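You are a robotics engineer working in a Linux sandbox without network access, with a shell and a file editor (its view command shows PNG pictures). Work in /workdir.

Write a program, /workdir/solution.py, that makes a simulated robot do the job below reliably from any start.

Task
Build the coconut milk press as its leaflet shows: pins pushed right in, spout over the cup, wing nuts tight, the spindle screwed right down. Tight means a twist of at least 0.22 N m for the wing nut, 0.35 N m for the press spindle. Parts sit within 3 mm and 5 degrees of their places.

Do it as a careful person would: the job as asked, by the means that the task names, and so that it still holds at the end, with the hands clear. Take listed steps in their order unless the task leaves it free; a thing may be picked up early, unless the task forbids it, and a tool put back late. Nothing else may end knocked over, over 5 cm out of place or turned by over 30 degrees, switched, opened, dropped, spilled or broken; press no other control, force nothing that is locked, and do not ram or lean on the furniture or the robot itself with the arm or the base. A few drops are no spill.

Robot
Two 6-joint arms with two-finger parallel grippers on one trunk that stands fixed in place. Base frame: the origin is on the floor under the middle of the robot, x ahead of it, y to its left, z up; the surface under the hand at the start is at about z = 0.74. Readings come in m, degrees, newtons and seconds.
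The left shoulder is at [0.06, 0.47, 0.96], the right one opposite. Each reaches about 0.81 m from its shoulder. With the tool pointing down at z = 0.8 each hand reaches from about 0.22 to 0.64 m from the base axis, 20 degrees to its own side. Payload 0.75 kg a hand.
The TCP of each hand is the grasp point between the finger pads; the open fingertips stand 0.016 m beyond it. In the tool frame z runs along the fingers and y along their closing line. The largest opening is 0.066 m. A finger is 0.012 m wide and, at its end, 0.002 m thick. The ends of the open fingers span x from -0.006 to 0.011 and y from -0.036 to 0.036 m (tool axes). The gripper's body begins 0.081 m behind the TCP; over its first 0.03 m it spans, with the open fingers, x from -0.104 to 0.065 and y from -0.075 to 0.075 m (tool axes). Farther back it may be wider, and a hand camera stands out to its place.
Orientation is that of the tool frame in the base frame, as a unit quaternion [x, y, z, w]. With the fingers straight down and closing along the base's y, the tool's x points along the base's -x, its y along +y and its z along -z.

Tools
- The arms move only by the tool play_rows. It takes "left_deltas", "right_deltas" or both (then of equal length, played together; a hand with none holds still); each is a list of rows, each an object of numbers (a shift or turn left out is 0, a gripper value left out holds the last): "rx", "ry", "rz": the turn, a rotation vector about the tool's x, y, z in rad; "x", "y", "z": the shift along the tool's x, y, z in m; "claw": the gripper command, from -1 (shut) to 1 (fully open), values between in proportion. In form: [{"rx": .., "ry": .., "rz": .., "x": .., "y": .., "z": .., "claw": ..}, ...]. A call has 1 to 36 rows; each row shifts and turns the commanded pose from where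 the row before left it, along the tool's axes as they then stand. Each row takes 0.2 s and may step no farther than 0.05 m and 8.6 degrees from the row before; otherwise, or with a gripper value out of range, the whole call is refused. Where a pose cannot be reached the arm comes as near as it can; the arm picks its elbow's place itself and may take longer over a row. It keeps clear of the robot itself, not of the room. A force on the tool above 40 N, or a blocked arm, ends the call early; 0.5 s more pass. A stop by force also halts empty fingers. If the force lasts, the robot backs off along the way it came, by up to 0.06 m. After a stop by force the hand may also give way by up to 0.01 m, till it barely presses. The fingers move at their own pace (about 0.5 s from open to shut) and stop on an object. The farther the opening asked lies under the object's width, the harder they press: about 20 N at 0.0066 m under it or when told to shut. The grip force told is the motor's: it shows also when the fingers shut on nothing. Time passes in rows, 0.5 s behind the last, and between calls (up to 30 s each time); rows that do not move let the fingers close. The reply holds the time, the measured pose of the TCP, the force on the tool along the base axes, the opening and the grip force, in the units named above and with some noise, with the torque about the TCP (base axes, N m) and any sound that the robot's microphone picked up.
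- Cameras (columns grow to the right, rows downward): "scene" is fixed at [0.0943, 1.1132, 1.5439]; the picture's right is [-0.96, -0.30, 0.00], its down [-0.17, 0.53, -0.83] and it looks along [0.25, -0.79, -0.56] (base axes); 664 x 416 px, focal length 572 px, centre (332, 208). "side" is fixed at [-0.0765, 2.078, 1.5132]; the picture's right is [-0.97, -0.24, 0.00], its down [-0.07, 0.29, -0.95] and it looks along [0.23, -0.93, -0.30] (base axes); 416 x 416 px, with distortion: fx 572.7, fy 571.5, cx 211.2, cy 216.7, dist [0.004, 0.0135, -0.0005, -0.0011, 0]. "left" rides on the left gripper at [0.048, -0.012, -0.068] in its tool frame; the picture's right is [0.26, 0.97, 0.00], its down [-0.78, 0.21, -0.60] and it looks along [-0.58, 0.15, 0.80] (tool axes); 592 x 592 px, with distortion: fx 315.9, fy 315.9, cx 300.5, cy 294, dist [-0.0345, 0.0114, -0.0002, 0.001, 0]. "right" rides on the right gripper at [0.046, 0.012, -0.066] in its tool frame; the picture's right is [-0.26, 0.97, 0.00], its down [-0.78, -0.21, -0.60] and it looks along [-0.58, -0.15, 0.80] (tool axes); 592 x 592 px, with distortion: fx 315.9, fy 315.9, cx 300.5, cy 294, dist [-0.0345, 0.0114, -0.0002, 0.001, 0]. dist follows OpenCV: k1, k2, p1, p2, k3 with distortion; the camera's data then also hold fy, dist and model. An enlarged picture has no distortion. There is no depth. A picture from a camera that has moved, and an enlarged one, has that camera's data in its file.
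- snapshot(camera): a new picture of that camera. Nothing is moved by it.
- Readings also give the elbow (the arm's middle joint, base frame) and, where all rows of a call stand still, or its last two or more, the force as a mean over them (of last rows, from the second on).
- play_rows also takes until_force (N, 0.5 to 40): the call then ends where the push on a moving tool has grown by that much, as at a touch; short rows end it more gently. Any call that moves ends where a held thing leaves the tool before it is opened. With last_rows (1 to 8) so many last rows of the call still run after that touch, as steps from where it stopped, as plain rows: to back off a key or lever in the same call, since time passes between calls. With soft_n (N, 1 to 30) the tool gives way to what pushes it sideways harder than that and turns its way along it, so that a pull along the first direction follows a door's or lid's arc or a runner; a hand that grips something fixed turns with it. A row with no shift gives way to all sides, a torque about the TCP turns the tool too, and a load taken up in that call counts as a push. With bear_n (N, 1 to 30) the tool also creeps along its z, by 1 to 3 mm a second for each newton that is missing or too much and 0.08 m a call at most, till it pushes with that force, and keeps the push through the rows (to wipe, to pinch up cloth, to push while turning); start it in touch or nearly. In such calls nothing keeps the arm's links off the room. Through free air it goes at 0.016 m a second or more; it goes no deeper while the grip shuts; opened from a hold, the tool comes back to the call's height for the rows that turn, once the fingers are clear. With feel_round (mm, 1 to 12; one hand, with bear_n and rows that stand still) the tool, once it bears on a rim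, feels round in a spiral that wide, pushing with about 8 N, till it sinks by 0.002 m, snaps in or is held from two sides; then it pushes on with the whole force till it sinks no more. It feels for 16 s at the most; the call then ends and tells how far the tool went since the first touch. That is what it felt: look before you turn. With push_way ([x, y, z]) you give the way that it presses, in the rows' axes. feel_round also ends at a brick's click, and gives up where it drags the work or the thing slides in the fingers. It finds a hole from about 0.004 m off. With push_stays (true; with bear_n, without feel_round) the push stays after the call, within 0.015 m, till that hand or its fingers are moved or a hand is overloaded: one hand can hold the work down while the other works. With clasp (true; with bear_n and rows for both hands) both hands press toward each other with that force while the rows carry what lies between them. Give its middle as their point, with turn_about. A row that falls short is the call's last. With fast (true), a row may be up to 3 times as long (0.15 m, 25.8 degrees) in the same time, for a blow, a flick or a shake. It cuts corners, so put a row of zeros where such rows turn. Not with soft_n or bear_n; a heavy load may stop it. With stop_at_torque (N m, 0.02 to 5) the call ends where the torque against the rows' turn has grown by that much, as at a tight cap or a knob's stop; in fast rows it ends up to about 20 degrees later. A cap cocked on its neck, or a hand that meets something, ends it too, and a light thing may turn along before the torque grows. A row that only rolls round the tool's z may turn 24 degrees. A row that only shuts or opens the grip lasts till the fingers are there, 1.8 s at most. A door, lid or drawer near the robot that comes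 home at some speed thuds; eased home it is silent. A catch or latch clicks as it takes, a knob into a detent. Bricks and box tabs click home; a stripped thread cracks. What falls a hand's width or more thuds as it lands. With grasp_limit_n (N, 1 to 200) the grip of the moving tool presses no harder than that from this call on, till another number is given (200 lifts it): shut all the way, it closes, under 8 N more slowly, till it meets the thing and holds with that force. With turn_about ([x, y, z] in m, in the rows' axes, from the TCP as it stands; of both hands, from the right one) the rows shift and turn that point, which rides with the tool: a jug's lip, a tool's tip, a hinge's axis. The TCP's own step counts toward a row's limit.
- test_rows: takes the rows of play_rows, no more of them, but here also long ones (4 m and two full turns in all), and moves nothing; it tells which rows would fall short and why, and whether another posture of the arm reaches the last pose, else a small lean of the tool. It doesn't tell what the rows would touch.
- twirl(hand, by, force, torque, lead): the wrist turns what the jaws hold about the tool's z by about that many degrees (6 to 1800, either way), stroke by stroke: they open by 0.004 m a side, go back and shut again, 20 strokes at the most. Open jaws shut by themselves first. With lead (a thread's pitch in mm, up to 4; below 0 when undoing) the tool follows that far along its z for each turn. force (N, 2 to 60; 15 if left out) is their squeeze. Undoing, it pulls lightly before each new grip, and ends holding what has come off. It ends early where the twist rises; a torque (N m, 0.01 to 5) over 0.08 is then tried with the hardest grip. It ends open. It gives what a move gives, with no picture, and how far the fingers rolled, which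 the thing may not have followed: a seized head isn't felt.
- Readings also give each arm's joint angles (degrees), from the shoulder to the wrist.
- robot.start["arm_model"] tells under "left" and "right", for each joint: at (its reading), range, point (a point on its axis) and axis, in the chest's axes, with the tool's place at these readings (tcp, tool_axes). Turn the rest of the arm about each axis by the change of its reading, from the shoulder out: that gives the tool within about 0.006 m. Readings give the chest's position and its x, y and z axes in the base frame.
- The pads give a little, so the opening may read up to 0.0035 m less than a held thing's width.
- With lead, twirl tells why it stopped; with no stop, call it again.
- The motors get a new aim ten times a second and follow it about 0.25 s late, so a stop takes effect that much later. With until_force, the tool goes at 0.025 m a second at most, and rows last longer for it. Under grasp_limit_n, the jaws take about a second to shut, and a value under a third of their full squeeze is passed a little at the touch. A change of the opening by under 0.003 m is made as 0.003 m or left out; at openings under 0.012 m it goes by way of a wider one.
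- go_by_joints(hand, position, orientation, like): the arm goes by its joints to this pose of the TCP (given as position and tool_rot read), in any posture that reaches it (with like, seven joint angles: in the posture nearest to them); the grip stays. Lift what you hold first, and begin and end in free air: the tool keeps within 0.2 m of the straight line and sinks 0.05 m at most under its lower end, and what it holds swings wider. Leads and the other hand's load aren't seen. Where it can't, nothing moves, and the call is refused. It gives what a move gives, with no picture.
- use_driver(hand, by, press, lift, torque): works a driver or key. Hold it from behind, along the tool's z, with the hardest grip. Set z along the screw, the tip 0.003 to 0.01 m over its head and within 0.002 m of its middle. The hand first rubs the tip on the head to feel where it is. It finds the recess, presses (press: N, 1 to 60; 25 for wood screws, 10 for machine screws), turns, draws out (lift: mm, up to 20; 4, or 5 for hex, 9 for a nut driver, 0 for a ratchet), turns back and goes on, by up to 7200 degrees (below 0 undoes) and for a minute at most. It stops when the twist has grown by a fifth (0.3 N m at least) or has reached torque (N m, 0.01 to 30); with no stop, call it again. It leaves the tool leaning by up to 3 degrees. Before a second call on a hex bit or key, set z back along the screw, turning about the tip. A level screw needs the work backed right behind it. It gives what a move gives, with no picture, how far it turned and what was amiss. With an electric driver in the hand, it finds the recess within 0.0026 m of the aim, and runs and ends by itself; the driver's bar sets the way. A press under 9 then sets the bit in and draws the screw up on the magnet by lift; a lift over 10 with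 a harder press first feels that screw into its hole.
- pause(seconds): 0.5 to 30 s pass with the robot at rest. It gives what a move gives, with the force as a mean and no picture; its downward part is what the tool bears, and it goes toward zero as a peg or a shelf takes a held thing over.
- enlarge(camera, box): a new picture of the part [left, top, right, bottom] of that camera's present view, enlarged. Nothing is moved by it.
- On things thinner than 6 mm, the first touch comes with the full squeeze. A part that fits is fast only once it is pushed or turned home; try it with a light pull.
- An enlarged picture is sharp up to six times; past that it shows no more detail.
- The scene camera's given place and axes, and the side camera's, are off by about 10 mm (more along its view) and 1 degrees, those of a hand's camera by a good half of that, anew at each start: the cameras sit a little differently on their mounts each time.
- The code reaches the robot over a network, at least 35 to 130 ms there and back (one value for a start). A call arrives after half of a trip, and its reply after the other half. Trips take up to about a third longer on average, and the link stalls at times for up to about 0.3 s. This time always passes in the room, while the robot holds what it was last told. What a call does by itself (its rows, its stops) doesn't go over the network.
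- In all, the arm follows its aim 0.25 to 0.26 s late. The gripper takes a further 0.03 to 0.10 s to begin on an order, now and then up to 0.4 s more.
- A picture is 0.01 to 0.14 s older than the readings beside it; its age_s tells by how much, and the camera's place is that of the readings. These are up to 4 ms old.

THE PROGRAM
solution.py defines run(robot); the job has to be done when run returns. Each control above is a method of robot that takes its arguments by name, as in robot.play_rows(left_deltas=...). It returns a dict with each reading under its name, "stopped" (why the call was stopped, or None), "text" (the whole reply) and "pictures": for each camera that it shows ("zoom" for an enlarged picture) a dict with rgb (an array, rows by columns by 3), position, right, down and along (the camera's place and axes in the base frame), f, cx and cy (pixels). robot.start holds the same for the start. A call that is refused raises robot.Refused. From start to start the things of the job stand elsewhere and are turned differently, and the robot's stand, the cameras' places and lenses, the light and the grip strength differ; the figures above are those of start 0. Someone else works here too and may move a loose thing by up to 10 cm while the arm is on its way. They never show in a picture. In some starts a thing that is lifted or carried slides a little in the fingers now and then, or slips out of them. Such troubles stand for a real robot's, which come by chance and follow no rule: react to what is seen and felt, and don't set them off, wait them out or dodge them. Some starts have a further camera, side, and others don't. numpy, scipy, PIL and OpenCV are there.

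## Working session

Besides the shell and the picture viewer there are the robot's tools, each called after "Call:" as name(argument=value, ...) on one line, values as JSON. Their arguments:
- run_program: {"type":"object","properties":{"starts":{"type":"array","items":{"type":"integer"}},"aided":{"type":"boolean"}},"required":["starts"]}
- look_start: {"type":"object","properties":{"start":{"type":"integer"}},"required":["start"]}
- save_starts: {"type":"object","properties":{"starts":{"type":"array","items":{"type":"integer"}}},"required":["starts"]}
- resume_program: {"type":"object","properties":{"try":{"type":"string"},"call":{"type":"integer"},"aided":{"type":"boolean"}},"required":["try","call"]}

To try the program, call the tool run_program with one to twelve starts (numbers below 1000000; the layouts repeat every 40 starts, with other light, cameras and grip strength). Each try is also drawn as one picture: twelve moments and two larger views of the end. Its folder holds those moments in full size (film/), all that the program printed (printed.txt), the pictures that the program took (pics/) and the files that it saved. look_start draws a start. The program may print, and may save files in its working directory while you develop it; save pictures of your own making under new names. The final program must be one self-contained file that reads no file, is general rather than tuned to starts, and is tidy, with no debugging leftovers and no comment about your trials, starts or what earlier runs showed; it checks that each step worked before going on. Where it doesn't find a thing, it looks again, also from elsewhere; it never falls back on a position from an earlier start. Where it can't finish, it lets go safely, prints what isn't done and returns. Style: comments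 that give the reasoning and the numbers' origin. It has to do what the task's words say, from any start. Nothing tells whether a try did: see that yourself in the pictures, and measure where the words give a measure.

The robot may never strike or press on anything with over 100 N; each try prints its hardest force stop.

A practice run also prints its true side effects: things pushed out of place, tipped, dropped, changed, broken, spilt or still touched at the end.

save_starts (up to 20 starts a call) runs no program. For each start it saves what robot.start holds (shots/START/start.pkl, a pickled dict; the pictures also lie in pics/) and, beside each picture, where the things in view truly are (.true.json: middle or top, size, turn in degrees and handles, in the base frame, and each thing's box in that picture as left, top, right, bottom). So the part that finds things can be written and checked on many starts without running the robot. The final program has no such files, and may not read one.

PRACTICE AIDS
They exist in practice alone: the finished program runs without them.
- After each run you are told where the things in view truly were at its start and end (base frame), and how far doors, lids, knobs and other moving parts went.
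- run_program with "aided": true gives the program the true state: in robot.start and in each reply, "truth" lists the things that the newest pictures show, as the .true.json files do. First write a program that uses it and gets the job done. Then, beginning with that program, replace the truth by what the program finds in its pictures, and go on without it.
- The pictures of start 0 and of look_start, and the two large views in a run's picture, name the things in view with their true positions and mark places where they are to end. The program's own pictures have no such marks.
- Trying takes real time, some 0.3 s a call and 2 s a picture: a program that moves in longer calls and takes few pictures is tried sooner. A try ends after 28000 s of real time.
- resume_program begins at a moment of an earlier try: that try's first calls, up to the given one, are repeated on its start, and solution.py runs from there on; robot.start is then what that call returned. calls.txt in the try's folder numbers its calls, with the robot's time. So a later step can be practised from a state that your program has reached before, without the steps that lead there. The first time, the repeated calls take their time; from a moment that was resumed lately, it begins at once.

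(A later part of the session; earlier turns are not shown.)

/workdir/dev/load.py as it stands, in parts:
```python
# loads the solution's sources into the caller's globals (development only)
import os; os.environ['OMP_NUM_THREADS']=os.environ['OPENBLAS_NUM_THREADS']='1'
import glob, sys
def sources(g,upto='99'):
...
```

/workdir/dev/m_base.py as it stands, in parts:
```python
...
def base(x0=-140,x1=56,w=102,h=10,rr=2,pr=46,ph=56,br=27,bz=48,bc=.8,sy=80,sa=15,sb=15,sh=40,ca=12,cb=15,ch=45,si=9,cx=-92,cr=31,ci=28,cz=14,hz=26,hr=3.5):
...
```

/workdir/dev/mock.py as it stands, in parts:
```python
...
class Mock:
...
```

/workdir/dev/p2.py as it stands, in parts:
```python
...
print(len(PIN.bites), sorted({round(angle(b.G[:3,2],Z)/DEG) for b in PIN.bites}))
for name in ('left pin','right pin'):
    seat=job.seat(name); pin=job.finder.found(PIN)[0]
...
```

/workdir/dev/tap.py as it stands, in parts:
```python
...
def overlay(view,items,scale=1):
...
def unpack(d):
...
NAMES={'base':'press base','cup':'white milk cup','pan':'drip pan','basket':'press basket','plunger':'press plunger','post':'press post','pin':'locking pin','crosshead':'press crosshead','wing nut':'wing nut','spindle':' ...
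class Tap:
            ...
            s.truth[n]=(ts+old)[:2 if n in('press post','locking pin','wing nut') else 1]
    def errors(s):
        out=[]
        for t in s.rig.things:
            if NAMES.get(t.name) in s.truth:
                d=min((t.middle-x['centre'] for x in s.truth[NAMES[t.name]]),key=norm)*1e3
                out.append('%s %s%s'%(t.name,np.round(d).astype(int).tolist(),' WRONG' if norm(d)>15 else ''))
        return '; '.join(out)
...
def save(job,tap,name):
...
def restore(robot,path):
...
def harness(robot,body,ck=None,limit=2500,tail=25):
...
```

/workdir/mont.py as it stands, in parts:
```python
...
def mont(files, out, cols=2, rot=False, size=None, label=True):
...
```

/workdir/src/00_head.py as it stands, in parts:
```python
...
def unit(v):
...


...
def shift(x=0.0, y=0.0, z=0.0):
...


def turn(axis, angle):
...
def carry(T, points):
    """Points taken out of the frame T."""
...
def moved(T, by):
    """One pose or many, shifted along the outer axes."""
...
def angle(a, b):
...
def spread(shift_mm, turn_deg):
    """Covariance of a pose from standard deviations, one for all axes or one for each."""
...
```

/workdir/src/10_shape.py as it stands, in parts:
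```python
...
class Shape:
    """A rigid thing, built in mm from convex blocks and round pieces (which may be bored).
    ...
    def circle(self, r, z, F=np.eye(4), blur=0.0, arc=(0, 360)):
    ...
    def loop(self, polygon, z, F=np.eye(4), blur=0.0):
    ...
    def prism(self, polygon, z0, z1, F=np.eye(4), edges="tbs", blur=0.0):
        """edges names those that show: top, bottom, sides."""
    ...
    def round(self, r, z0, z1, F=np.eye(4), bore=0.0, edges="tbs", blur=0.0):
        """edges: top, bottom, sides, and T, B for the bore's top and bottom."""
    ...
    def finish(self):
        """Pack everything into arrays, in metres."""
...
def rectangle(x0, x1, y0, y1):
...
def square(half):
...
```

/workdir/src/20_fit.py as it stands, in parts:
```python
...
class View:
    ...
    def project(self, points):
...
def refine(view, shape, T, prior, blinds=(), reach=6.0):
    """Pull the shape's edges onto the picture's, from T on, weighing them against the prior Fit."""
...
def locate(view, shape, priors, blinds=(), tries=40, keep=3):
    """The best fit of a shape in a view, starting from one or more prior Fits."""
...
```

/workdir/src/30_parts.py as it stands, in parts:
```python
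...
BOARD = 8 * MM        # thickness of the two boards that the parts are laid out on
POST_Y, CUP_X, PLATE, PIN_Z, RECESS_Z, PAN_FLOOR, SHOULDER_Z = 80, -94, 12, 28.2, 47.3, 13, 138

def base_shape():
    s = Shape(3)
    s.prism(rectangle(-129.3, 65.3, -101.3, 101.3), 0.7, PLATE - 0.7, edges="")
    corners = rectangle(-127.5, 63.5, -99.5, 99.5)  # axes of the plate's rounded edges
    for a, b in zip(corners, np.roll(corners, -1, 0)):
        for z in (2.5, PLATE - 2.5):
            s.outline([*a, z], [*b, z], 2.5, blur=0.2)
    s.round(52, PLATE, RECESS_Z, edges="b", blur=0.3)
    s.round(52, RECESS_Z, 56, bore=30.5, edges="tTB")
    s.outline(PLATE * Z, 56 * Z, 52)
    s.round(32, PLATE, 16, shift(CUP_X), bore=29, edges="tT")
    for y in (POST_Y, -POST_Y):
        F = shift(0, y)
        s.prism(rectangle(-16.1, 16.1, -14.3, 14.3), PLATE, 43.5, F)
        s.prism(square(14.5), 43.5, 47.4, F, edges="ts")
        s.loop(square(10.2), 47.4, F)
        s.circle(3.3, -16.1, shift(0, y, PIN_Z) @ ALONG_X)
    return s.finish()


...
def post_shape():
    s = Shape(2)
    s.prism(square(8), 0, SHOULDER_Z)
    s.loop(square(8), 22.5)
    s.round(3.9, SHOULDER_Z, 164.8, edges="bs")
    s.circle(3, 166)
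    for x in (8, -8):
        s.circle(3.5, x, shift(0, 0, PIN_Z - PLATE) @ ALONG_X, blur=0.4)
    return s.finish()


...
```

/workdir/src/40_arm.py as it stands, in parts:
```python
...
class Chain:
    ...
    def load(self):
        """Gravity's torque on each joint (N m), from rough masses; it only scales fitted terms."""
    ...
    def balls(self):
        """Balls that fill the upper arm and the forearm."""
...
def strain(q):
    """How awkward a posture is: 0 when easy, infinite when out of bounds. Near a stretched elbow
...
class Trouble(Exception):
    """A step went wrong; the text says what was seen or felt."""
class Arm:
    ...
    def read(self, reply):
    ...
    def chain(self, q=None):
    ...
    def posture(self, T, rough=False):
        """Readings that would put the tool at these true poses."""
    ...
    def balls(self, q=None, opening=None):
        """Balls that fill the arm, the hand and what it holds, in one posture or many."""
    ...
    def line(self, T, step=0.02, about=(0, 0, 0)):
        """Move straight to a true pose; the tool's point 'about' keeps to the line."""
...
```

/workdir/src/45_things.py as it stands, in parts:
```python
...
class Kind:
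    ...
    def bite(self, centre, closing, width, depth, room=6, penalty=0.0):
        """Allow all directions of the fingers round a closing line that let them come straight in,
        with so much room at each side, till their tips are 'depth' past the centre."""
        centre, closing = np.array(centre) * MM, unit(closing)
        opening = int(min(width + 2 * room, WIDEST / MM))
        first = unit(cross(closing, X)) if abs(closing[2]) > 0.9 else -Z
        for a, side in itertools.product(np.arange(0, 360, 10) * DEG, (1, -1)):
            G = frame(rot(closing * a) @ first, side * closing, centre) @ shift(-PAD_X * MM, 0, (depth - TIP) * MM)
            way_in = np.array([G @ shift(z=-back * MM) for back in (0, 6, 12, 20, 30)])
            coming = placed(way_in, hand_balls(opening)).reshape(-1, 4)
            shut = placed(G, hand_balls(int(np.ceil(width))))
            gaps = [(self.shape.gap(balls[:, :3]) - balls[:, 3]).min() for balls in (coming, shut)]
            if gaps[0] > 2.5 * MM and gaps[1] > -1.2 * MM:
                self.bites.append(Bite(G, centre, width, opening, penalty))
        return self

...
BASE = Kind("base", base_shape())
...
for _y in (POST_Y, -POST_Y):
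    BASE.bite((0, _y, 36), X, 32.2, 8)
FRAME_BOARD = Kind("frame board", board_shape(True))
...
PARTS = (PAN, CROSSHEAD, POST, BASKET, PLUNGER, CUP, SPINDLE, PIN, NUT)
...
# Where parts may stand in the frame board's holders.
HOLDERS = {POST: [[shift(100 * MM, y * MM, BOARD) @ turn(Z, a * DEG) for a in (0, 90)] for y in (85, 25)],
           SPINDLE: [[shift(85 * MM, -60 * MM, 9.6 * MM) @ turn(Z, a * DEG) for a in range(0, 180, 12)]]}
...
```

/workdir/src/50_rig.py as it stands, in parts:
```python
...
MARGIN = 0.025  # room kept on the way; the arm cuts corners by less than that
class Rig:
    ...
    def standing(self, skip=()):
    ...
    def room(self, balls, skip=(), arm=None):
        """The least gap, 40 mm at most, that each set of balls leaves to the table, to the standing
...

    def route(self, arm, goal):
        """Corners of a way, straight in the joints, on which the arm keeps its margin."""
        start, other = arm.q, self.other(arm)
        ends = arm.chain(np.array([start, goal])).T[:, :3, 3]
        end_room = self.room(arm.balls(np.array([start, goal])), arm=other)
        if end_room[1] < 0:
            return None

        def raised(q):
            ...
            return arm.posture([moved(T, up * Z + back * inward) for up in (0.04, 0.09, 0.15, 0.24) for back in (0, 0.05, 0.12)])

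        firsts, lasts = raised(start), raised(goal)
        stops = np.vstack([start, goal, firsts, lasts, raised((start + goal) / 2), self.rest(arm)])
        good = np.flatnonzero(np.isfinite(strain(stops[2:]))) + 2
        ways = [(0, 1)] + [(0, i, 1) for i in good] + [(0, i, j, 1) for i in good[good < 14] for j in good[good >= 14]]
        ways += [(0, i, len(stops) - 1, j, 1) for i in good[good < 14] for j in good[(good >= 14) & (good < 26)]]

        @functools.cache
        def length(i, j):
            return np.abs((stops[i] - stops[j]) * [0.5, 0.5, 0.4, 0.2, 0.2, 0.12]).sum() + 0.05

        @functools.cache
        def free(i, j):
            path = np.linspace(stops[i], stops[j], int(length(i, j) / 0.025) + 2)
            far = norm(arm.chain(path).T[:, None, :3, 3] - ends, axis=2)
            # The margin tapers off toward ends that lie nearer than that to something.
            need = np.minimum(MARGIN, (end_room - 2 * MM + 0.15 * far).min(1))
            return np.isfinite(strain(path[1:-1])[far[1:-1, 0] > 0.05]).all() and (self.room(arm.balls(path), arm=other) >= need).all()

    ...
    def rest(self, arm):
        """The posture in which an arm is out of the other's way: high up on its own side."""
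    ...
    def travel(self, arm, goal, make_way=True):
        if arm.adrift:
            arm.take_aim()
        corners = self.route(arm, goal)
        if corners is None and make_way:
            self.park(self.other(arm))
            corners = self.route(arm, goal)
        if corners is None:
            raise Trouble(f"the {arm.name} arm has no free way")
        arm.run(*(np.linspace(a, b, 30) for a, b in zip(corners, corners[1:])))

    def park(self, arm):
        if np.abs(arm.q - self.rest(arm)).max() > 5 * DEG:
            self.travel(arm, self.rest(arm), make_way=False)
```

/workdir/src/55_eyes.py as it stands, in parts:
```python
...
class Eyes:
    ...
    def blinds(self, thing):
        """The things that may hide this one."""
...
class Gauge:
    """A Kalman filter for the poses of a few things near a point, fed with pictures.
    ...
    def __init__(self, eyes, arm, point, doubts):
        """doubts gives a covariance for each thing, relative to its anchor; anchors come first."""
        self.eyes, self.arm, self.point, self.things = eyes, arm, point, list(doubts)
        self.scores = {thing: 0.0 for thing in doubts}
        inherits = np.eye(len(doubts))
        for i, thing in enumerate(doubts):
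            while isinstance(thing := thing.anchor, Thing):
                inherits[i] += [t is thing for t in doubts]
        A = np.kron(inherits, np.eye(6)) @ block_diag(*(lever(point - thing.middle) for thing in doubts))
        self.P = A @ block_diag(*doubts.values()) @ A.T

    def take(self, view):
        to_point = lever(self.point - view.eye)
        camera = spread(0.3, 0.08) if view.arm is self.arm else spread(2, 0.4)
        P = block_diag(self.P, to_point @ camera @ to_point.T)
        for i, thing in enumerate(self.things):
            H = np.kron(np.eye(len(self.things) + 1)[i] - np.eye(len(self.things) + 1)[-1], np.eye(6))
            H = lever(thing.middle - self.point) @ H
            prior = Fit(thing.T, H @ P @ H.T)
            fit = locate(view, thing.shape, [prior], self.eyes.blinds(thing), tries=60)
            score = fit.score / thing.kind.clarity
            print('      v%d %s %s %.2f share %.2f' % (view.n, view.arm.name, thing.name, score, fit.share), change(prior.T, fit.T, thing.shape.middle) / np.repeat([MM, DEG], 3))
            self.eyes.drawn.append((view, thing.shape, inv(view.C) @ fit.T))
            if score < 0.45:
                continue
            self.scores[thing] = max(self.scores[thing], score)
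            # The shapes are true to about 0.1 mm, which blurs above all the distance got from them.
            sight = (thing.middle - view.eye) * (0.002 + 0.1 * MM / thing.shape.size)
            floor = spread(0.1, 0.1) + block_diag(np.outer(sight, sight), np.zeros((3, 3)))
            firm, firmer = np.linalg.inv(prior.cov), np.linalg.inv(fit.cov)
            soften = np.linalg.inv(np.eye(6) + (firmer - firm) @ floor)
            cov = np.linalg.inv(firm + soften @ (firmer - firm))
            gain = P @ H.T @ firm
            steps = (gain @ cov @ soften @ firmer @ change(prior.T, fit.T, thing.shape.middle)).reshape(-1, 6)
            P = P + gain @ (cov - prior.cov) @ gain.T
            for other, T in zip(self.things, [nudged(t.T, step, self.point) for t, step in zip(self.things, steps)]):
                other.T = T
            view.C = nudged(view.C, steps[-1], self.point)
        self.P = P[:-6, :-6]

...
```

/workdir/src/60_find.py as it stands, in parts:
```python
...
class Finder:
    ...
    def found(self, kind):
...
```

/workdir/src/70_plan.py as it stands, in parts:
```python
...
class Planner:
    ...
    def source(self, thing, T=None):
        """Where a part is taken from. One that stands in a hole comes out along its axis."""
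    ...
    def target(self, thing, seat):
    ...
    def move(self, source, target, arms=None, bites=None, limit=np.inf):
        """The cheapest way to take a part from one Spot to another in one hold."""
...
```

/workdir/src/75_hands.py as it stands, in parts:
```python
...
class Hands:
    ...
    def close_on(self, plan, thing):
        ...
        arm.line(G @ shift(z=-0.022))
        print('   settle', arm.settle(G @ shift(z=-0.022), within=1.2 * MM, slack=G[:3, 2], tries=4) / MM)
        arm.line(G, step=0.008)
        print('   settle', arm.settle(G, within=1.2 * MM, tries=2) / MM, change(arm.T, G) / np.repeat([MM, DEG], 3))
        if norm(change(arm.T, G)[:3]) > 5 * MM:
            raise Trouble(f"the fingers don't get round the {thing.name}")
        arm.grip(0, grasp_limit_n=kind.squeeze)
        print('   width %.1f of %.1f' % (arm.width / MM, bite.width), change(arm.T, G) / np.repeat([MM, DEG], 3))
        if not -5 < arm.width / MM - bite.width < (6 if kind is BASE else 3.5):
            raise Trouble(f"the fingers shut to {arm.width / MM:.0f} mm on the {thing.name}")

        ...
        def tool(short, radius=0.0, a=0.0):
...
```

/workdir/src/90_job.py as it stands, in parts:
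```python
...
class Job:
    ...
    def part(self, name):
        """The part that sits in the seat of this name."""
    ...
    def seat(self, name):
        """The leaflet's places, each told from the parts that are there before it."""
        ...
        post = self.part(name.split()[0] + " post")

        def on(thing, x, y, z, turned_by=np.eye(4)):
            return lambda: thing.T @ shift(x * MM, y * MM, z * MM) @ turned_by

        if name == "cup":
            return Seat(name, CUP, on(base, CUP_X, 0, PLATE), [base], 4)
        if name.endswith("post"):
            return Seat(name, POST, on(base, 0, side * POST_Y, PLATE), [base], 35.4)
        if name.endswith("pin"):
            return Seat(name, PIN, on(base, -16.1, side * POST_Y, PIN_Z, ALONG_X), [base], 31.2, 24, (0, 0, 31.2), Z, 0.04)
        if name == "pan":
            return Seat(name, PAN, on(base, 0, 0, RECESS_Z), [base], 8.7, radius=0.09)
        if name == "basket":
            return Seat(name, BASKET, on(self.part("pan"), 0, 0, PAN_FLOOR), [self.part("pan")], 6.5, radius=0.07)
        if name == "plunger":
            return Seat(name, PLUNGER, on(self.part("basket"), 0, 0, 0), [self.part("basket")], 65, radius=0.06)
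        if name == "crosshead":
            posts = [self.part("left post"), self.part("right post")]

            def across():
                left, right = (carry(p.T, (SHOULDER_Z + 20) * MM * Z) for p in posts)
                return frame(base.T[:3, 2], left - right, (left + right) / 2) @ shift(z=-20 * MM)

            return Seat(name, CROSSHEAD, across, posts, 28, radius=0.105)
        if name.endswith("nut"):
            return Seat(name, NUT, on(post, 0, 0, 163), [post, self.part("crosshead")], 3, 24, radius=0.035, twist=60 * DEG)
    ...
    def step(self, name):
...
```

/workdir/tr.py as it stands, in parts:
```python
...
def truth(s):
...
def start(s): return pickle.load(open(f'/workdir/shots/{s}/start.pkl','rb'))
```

View /workdir/v/l1.png

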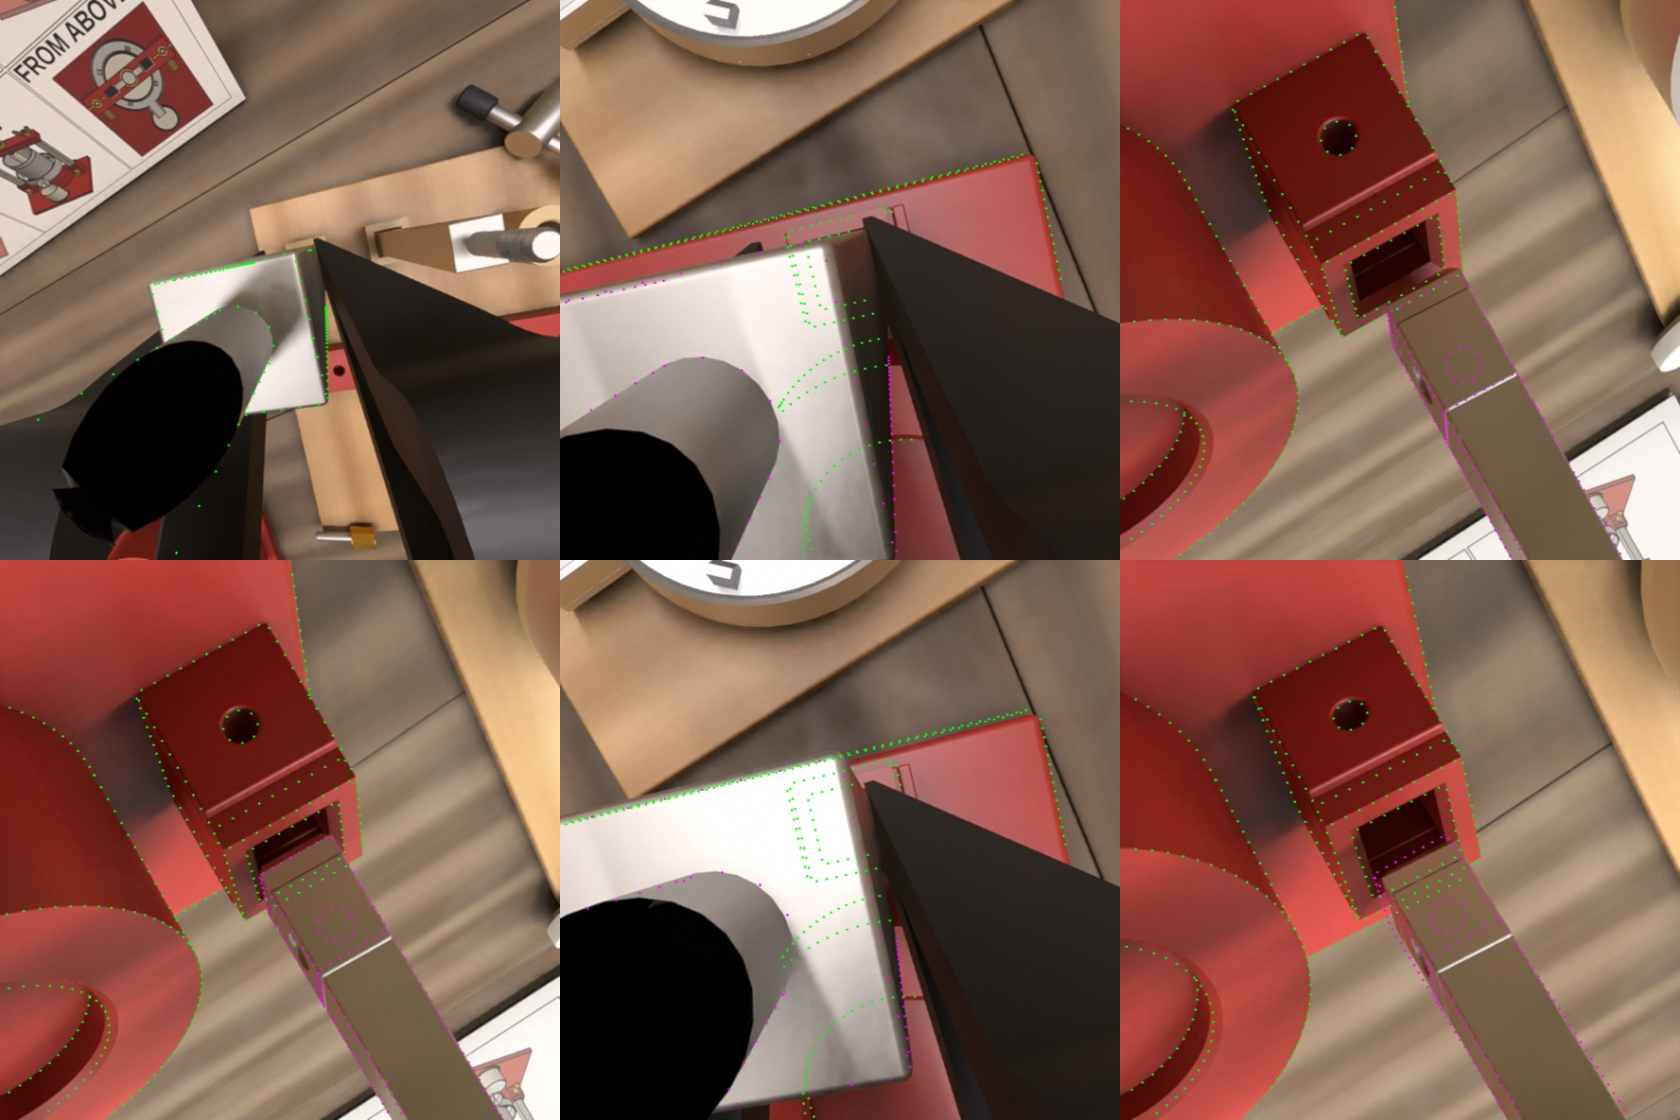

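```bash
cd /workdir; cat tr.py; python3 - <<'E'
from tr import truth
import collections
c=collections.Counter()
for s in range(40):
    T=truth(s)
    T=T if isinstance(T,list) else [x for v in T.values() for x in (v if isinstance(v,list) else [v])]
    if s==0: print(T[0])
    b=[t for t in T if t['name']=='press frame board'][0]
    k=[k for k in b if 'turn' in k or 'yaw' in k][0]
    for t in T:
        if t['name']=='press post': c[(round(t[k]-b[k])%360, round(t['centre'][2],2))]+=1
print(c)
E
python3 - <<'E'
import sys; sys.path.append('/workdir/dev')
from tap import *
from mont import mont
V=[unpack(v) for v in pickle.load(open('/workdir/runs/018_start5/views.pkl','rb'))]
mont([cv2.convertScaleAbs(V[i].rgb[...,::-1],alpha=1.6) for i in (12,15,18)],'/workdir/v/l2.png',3,size=592)
E
```

```text
import json,glob,pickle,numpy as np
def truth(s):
    out=[]
    for f in sorted(glob.glob(f'/workdir/shots/{s}/pics/*.true.json')):
        for t in json.load(open(f))['things']:
            if not any(o['name']==t['name'] and o['centre']==t['centre'] for o in out): out.append(t)
    return out
def start(s): return pickle.load(open(f'/workdir/shots/{s}/start.pkl','rb'))
{'name': 'press base', 'centre': [0.502, 0.072, 0.768], 'size': [0.204, 0.196, 0.056], 'yaw': -97.0, 'tilt': 0, 'foot_top_z': [0.74, 0.796], 'box': [158, 142, 337, 327]}
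Counter({(0, 0.83): 80})
```

View /workdir/v/l2.png

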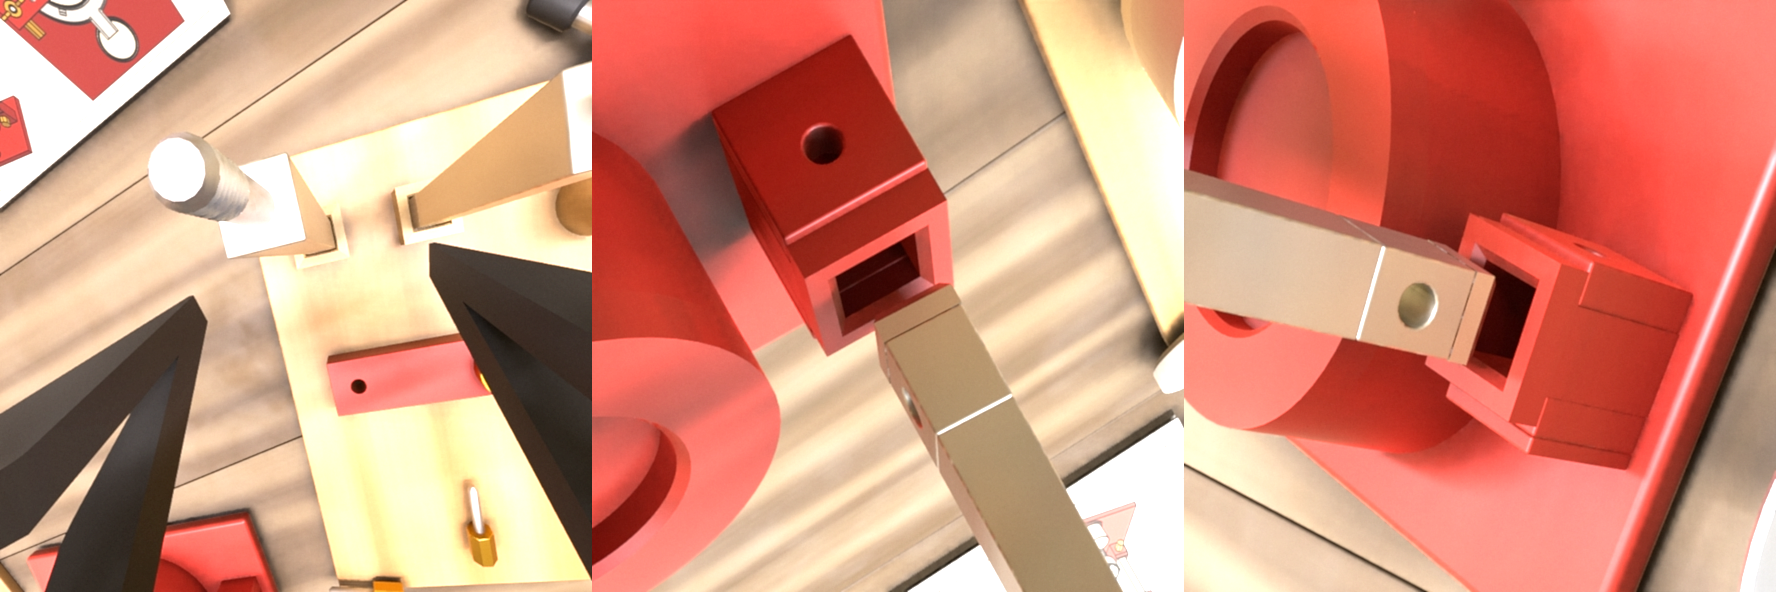

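```bash
cd /workdir; python3 - <<'E'
def sub(p,a,b):
    s=open(p).read(); assert a in s,(p,a); open(p,'w').write(s.replace(a,b))
sub('src/30_parts.py',"POST_Y, CUP_X, PLATE, PIN_Z, RECESS_Z, PAN_FLOOR, SHOULDER_Z = 80, -94, 12, 28.2, 47.3, 13, 138","POST_Y, CUP_X, PLATE, SOCKET_Z, PIN_Z, RECESS_Z, PAN_FLOOR, SHOULDER_Z = 80, -94, 12, 15, 28.2, 47.3, 13, 138")
sub('src/30_parts.py',"shift(0, 0, PIN_Z - PLATE)","shift(0, 0, PIN_Z - SOCKET_Z)")
E
cat > dev/q1.py <<'E'
from tap import *
from mont import mont
V=[unpack(v) for v in pickle.load(open('/workdir/runs/018_start5/views.pkl','rb'))]
job,_=restore(type('R',(),dict(start=None))(),'/workdir/runs/018_start5/ck_end.pkl'); base=job.finder.base
ims=[]
for i in (15,17,18):
    v=V[i]; v.blinds=[]
    fb=locate(v,BASE.shape,[Fit(base.T,spread(3,1))],tries=80)
    T=fb.T@shift(0,.08,.055)@turn(Z,np.pi/2)
    f=locate(v,POST.shape,[Fit(T,spread(3,2))],tries=120)
    print(fb.score,f.score,(inv(fb.T)@f.T)[:3,3]/MM)
    # measure lines on the face toward the camera
    im=overlay(v,[(BASE.shape,fb.T),(POST.shape,f.T)],2); c=(v.project(carry(f.T,[0,0,.0]))[0]*2).astype(int)
    ims.append(cv2.convertScaleAbs(im[max(c[1]-330,0):c[1]+330,max(c[0]-330,0):c[0]+330],alpha=1.4))
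mont(ims,'/workdir/v/l3.png',3,size=600)
E
cd dev; python3 q1.py
```

```text
0.6874174980588389 0.7453030824996351 [ 3.51 81.45 56.58]
0.6849183354941935 0.7499653290359942 [ 0.81 77.96 52.01]
0.5297647914612557 0.8389311827061247 [-0.32 79.29 54.37]
```

View /workdir/v/l3.png

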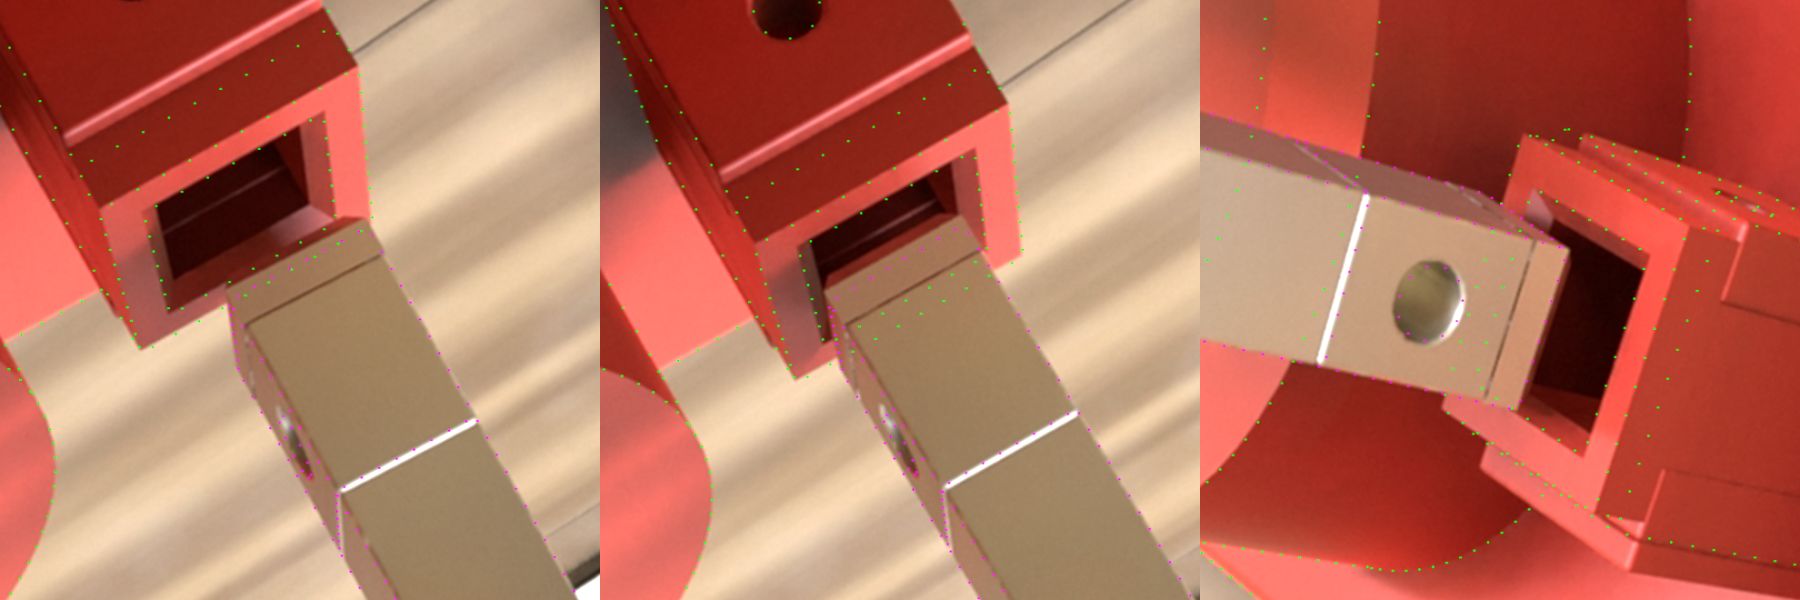

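```bash
cd /workdir/dev; cat > q2.py <<'E'
from tap import *
from mont import mont
V=[unpack(v) for v in pickle.load(open('/workdir/runs/018_start5/views.pkl','rb'))]
job,_=restore(type('R',(),dict(start=None))(),'/workdir/runs/018_start5/ck_end.pkl'); base=job.finder.base
def shape(P):
    s = Shape(1.5)
    s.prism(rectangle(-129.3, 65.3, -101.3, 101.3), 0.7, PLATE - 0.7, edges="")
    s.round(52, PLATE, RECESS_Z, edges="b", blur=0.3)
    s.round(52, RECESS_Z, 56, bore=30.5, edges="tTB")
    F=shift(0,POST_Y)
    s.prism(square(P['tube']),PLATE,P['top'],F,edges='t')
    s.prism(rectangle(-P['px'],P['px'],-P['py'],P['py']),PLATE,P['pz'],F,edges='sb')
    for x in(-P['px'],P['px']): s.line([x,-P['py'],P['pz']],[x,P['py'],P['pz']],F)
    s.loop(square(P['open']),P['top'],F)
    s.circle(P['hr'],-P['px'],shift(0,POST_Y,P['hz'])@ALONG_X)
    return s.finish()
P=dict(tube=14.5,top=47.4,px=16.1,py=14.3,pz=42,open=10.2,hr=3.3,hz=28.2)
vs=[]
for i in (15,17,18,20):
    v=V[i]; v.blinds=[]; fb=locate(v,BASE.shape,[Fit(base.T,spread(3,1))],tries=80)
    f=locate(v,POST.shape,[Fit(fb.T@shift(0,.08,.055)@turn(Z,np.pi/2),spread(3,2))],tries=120); v.blinds=[(POST.shape,f.T,.0005)]
    vs.append([v,fb.T])
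def score(P,keep=False):
    s=shape(P); tot=0
    for e in vs:
        f=refine(e[0],s,e[1],Fit(e[1],spread(1,.3)),reach=5); tot+=f.score
        if keep: e[1]=f.T
    return tot/len(vs)
for it in range(3):
    for k in P:
        sc=[(score({**P,k:P[k]+d}),P[k]+d) for d in np.array([-1.2,-.8,-.5,-.25,0,.25,.5,.8,1.2])/(it+1)]
        P[k]=round(max(sc)[1],2); score(P,True)
    print(P,score(P))
s=shape(P); mont([cv2.convertScaleAbs(overlay(v,[(s,T)]),alpha=1.4) for v,T in vs[:3]],'/workdir/v/l4.png',3,size=592)
E
python3 q2.py
```

```text
{'tube': np.float64(14.5), 'top': np.float64(47.15), 'px': np.float64(16.1), 'py': np.float64(14.3), 'pz': np.float64(41.2), 'open': np.float64(10.45), 'hr': np.float64(3.55), 'hz': np.float64(28.2)} 0.7402322604135423
{'tube': np.float64(14.5), 'top': np.float64(47.02), 'px': np.float64(16.35), 'py': np.float64(14.42), 'pz': np.float64(41.08), 'open': np.float64(10.32), 'hr': np.float64(3.42), 'hz': np.float64(28.2)} 0.7643779638444944
{'tube': np.float64(14.5), 'top': np.float64(47.02), 'px': np.float64(16.35), 'py': np.float64(14.42), 'pz': np.float64(41.16), 'open': np.float64(10.32), 'hr': np.float64(3.42), 'hz': np.float64(28.12)} 0.7648577315930033
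```

View /workdir/v/l4.png

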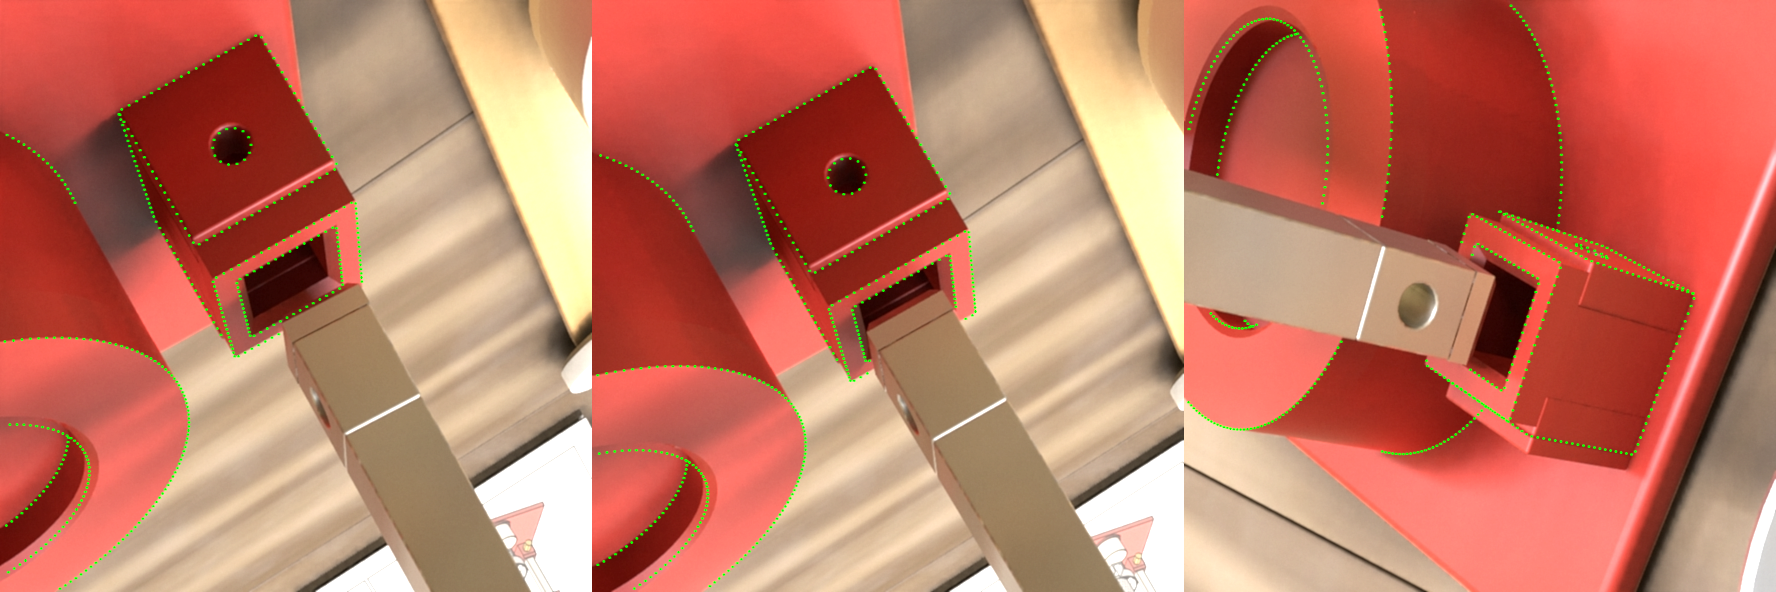

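```bash
cd /workdir; cat > dev/ed.py <<'E'
def sub(p,a,b):
    p='/workdir/src/'+p; s=open(p).read(); assert s.count(a)==1,(p,a,s.count(a)); open(p,'w').write(s.replace(a,b))
def cut(p,a,b,new):
    p='/workdir/src/'+p; s=open(p).read(); i=s.index(a); j=s.index(b,i) if b else len(s); open(p,'w').write(s[:i]+new+s[j:])
E
cd dev; python3 - <<'E'
from ed import *
cut('30_parts.py',"        s.prism(rectangle(-16.1","    return s.finish()",'''        s.prism(square(14.5), PLATE, SOCKET_TOP, F, edges="t")
        s.loop(square(10.3), SOCKET_TOP, F)
        s.prism(rectangle(-SOCKET_X, 20, -14.4, 14.4), PLATE, 41.2, F, edges="bs")
        for x in (-SOCKET_X, 20):
            s.line([x, -14.4, 41.2], [x, 14.4, 41.2], F)
        s.circle(3.4, -SOCKET_X, shift(0, y, PIN_Z) @ ALONG_X)
''')
sub('30_parts.py',"POST_Y, CUP_X, PLATE, SOCKET_Z, PIN_Z, RECESS_Z, PAN_FLOOR, SHOULDER_Z = 80, -94, 12, 15, 28.2, 47.3, 13, 138",
"PLATE, CUP_X, RECESS_Z, PAN_FLOOR = 12, -94, 47.3, 13\nPOST_Y, SOCKET_X, SOCKET_Z, SOCKET_TOP, PIN_Z, SHOULDER_Z = 80, 16.3, 15, 47.1, 28.2, 138")
sub('45_things.py',"BASE.bite((0, _y, 36), X, 32.2, 8)","BASE.bite((1.85, _y, 34), X, 36.3, 7)")
sub('45_things.py',"BOARD) @ turn(Z, a * DEG) for a in (0, 90)]","BOARD)]")
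sub('45_things.py',"            if gaps[0] > 2.5 * MM and gaps[1] > -1.2 * MM:","            lenses = self.shape.gap(carry(G, np.array([[47, y, -67] for y in (-12, 12)]) * MM)).min()\n            if gaps[0] > 2.5 * MM and gaps[1] > -1.2 * MM and lenses > 32 * MM:  # nearer things blind the camera")
sub('75_hands.py',"(6 if kind is BASE else 3.5)","3.5")
sub('90_job.py',"on(base, 0, side * POST_Y, PLATE), [base], 35.4)","on(base, 0, side * POST_Y, SOCKET_Z), [base], SOCKET_TOP - SOCKET_Z)")
sub('90_job.py',"on(base, -16.1, side * POST_Y, PIN_Z, ALONG_X), [base], 31.2,","on(base, -SOCKET_X - 13, side * POST_Y, PIN_Z, ALONG_X), [base], 31.2 - 13,")
# wider second try in Gauge.take
sub('55_eyes.py','''            prior = Fit(thing.T, H @ P @ H.T)
            fit = locate(view, thing.shape, [prior], self.eyes.blinds(thing), tries=60)
            score = fit.score / thing.kind.clarity
''','''            prior = Fit(thing.T, H @ P @ H.T)
            fit = locate(view, thing.shape, [prior], self.eyes.blinds(thing), tries=60)
            if fit.score < 0.55 * thing.kind.clarity:  # it may have moved since the last picture
                own = np.zeros_like(P)
                own[6 * i:6 * i + 6, 6 * i:6 * i + 6] = self.first[6 * i:6 * i + 6, 6 * i:6 * i + 6] * 2
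                wider = Fit(thing.T, H @ (P + own) @ H.T)
                other = locate(view, thing.shape, [wider], self.eyes.blinds(thing), tries=120, keep=5)
                if other.score > max(fit.score + 0.1, 0.55 * thing.kind.clarity):
                    P, prior, fit = P + own, wider, other
            score = fit.score / thing.kind.clarity
''')
sub('55_eyes.py',"self.P = A @ block_diag","self.first = self.P = A @ block_diag")
E
python3 -c "
from tap import *
for k in (BASE,*PARTS): print(k.name,len(k.bites),sorted({round(angle(b.G[:3,2],-Z)/DEG) for b in k.bites}))"
cd ..; grep -c . runs/018_start5/calls.txt; head -3 runs/018_start5/calls.txt
cat > solution.py <<'E'
import sys; sys.path.append('/workdir/dev')
from tap import *
def body(job,tap):
    for n in ('left post','right post','left pin'):
        job.step(n); print(tap.errors(only=job.part(n).name)); save(job,tap,n.replace(' ',''))
def run(robot): harness(robot,body,'/workdir/runs/018_start5/ck_cup.pkl',tail=100)
E
python3 - <<'E'
p='/workdir/dev/tap.py'; s=open(p).read()
s=s.replace("def errors(s):","def errors(s,only=None):").replace("if NAMES.get(t.name) in s.truth:","if NAMES.get(t.name) in s.truth and (only is None or t.name in(only,'base')):")
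s=s.replace("np.round(d).astype(int).tolist()","np.round(d,1).tolist()")
open(p,'w').write(s)
E
```

```text
base 74 [0, 10, 20, 30, 40, 50, 60, 70, 80, 90, 100]
pan 166 [0, 10, 20, 30, 40]
crosshead 40 [0, 10, 20, 30, 40, 50, 60, 120, 130, 140, 150, 160, 170, 180]
post 196 [0, 10, 20, 30, 40, 50, 60, 70, 80, 90, 100, 110, 120, 130, 140, 150]
basket 12 [0, 10, 20, 30]
plunger 42 [0, 10, 20, 30, 40, 50, 60, 70, 80, 90, 100, 110]
cup 72 [0, 10, 20, 30, 40, 50, 60, 70, 80, 90, 100, 110, 120, 130, 140, 150, 160, 170, 180]
spindle 104 [0, 10, 20, 30, 40, 50, 60, 70, 80, 90, 100, 110, 120, 130, 140, 150, 160, 170, 180]
pin 72 [0, 10, 20, 30, 40, 50, 60, 70, 80, 90, 100, 110, 120, 130, 140, 150, 160, 170, 180]
wing nut 144 [0, 10, 20, 30, 40, 50, 60, 70, 80, 90, 100, 110, 120, 130, 140, 150, 160, 170, 180]
188
1 0.8 s play_rows
2 0.9 s enlarge
3 2.1 s play_rows
```

Call:
resume_program(try="018_start5", call=133, aided=true)

```text
start 5: the program ran to its end; ended at 221 s after 2 calls; force stops 0; side effects: none; picture: runs/019_start5/film.png
truly, at the start (base frame, m): press base middle [0.492, -0.052, 0.768], turned -96.0 degrees; white milk cup middle [0.542, 0.278, 0.767], turned -159.0 degrees; drip pan middle [0.404, 0.172, 0.763], turned -83.0 degrees; press basket middle [0.462, 0.386, 0.777], turned 94.0 degrees; press plunger middle [0.627, 0.154, 0.784], turned 14.0 degrees; press post middle [0.58, -0.283, 0.831], turned -105.0 degrees; locking pin middle [0.349, -0.2, 0.755], turned -22.0 degrees; press post middle [0.564, -0.341, 0.831], turned -105.0 degrees; locking pin middle [0.376, -0.291, 0.755], turned -105.0 degrees; press crosshead middle [0.471, -0.342, 0.761], turned -105.0 degrees; wing nut middle [0.316, -0.391, 0.756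], turned 179.0 degrees; wing nut middle [0.389, -0.425, 0.756], turned -7.0 degrees; press spindle middle [0.599, -0.484, 0.754], turned -156.0 degrees; press frame board middle [0.461, -0.339, 0.765], turned -105.0 degrees; press basket board middle [0.456, 0.229, 0.744], turned -83.0 degrees
truly, at the end (base frame, m): press base middle [0.35, -0.027, 0.768], turned -100.0 degrees; white milk cup middle [0.29, -0.018, 0.771], turned 175.0 degrees; drip pan middle [0.404, 0.172, 0.763], turned -83.0 degrees; press basket middle [0.462, 0.386, 0.777], turned 94.0 degrees; press plunger middle [0.627, 0.154, 0.784], turned 14.0 degrees; press post middle [0.58, -0.283, 0.831], turned -105.0 degrees; locking pin middle [0.349, -0.2, 0.755], turned -22.0 degrees; press post middle [0.564, -0.341, 0.831], turned -105.0 degrees; locking pin middle [0.376, -0.291, 0.755], turned -105.0 degrees; press crosshead middle [0.471, -0.342, 0.761], turned -105.0 degrees; wing nut middle [0.316, -0.391, 0.756], turned 179.0 degrees; wing nut middle [0.389, -0.425, 0.756], turned -7.0 degrees; press spindle middle [0.599, -0.484, 0.754], turned -156.0 degrees; press frame board middle [0.461, -0.339, 0.765], turned -105.0 degrees; press basket board middle [0.456, 0.229, 0.744], turned -83.0 degrees
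left post plan 0.15 ('right', array([ 0.,  0., 85.]), 30, 30) 0.0s
Traceback (most recent call last):
  File "/workdir/src/90_job.py", line 92, in bring
    self.hands.take(plan, thing, source.out)
    ~~~~~~~~~~~~~~~^^^^^^^^^^^^^^^^^^^^^^^^^
  File "/workdir/src/75_hands.py", line 51, in take
    self.close_on(plan, thing)
    ~~~~~~~~~~~~~^^^^^^^^^^^^^
  File "/workdir/src/75_hands.py", line 20, in close_on
    self.rig.travel(arm, arm.posture(thing.T @ bite.G @ shift(z=-HOVER)))
    ~~~~~~~~~~~~~~~^^^^^^^^^^^^^^^^^^^^^^^^^^^^^^^^^^^^^^^^^^^^^^^^^^^^^^
  File "/workdir/src/50_rig.py", line 112, in travel
    raise Trouble(f"the {arm.name} arm has no free way")
tap.Trouble: the right arm has no free way
== checkpoint end call 135 t 6
```

```bash
cd /workdir/dev; cat >> tap.py <<'E'
def offline(path):
    import mock
    m=mock.Mock(0); job,_=restore(m,path if path[0]=='/' else '/workdir/runs/'+path)
    for a in job.rig.arms: m.q[a.name]=a.q.copy(); m.w[a.name]=a.width
    return job
def worst(rig,balls,skip=(),arm=None):
    r=[(round(float(rig.room(balls,skip=[o for o in rig.things if o is not t]).min()/MM),1),t.name) for t in rig.standing(skip)]
    if arm: r.append((round(float(rig.room(balls,skip=rig.things,arm=arm).min()/MM),1),'arm'))
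    return sorted(r)[:3]
E
cat > q3.py <<'E'
from tap import *
job=offline('019_start5/ck_end.pkl'); rig=job.rig; planner=job.planner; seat=job.seat('left post')
loose=job.finder.found(POST)
plan,thing=min(((planner.move(planner.source(t),planner.target(t,seat)),t) for t in loose),key=lambda o:o[0].cost)
arm=plan.arm; q=arm.posture(plan.start@plan.bite.G@shift(z=-HOVER))
print(q/DEG,arm.q/DEG,arm.width,worst(rig,arm.balls(q),arm=rig.other(arm)),worst(rig,arm.balls(),arm=rig.other(arm)))
E
python3 q3.py
```

```text
[  0.79  30.29  87.02  35.72  58.3  -94.38] [  16.33   27.55  130.47   86.37   64.76 -110.2 ] 0.0659 [(25.1, 'post'), (40.0, 'arm'), (40.0, 'base')] [(37.0, 'pin'), (39.9, 'pin'), (40.0, 'arm')]
```

```bash
cd /workdir/dev; python3 - <<'E'
from ed import *
cut('50_rig.py',"    def route(self, arm, goal):","        @functools.cache\n        def length",'''    def route(self, arm, goal, margin=MARGIN):
        """Corners of a way, straight in the joints, on which the arm keeps a margin."""
        start, other = arm.q, self.other(arm)
        ends = arm.chain(np.array([start, goal])).T[:, :3, 3]
        end_room = self.room(arm.balls(np.array([start, goal])), arm=other)
        if end_room[1] < 0:
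            return None

        def raised(q):
            """Fifteen stops near a posture: above it, nearer the shoulder, and back along the tool."""
            T = arm.chain(q).T
            inward = unit((arm.shoulder - T[:3, 3]) * [1, 1, 0])
            ways = [up * Z + back * inward for up in (0.04, 0.09, 0.15, 0.24) for back in (0, 0.05, 0.12)]
            return arm.posture([moved(T, way) for way in ways + [-back * T[:3, 2] for back in (0.04, 0.08, 0.13)]])

        stops = np.vstack([start, goal, raised(start), raised(goal), raised((start + goal) / 2), self.rest(arm)])
        good = np.flatnonzero(np.isfinite(strain(stops[2:]))) + 2
        firsts, lasts = good[good < 17], good[(good >= 17) & (good < 32)]
        ways = [(0, 1)] + [(0, i, 1) for i in good] + [(0, i, j, 1) for i in good for j in good if i < 17 <= j or j < 32 <= i and j >= 17]
        ways += [(0, i, len(stops) - 1, j, 1) for i in firsts for j in lasts]

''')
sub('50_rig.py',"need = np.minimum(MARGIN, (end_room","need = np.minimum(margin, (end_room")
cut('50_rig.py',"        corners = self.route(arm, goal)\n        if corners is None and make_way","    def park",'''        corners, step = self.route(arm, goal), 0.035
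        if corners is None and make_way:
            self.park(self.other(arm))
            corners = self.route(arm, goal)
        if corners is None:  # slower, it cuts corners less
            corners, step = self.route(arm, goal, MARGIN / 3), 0.012
        if corners is None:
            raise Trouble(f"the {arm.name} arm has no free way")
        arm.run(*(np.linspace(a, b, 30) for a, b in zip(corners, corners[1:])), step=step)

''')
E
echo "t0=time.time(); print(rig.route(arm,q)/DEG,time.time()-t0)" >> q3.py; python3 q3.py
cd ..; cat > solution.py <<'E'
import sys; sys.path.append('/workdir/dev')
from tap import *
def body(job,tap):
    b=job.finder.found(FRAME_BOARD)[0]
    for p in job.finder.found(POST):
        if abs(p.T[:3,0]@b.T[:3,0])<.7: p.T=p.T@turn(Z,np.pi/2)
    for n in ('left post','right post','left pin'):
        job.step(n); print(tap.errors(only=job.part(n).name)); save(job,tap,n.replace(' ',''))
def run(robot): harness(robot,body,'/workdir/runs/018_start5/ck_cup.pkl',tail=110)
E
```

```text
[  0.79  30.29  87.02  35.72  58.3  -94.38] [  16.33   27.55  130.47   86.37   64.76 -110.2 ] 0.0659 [(25.1, 'post'), (40.0, 'arm'), (40.0, 'base')] [(37.0, 'pin'), (39.9, 'pin'), (40.0, 'arm')]Traceback (most recent call last):
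  File "/workdir/dev/q3.py", line 7, in <module>
    t0=time.time(); print(rig.route(arm,q)/DEG,time.time()-t0)
                          ~~~~~~~~~~~~~~~~^~~~
TypeError: unsupported operand type(s) for /: 'NoneType' and 'float'
```

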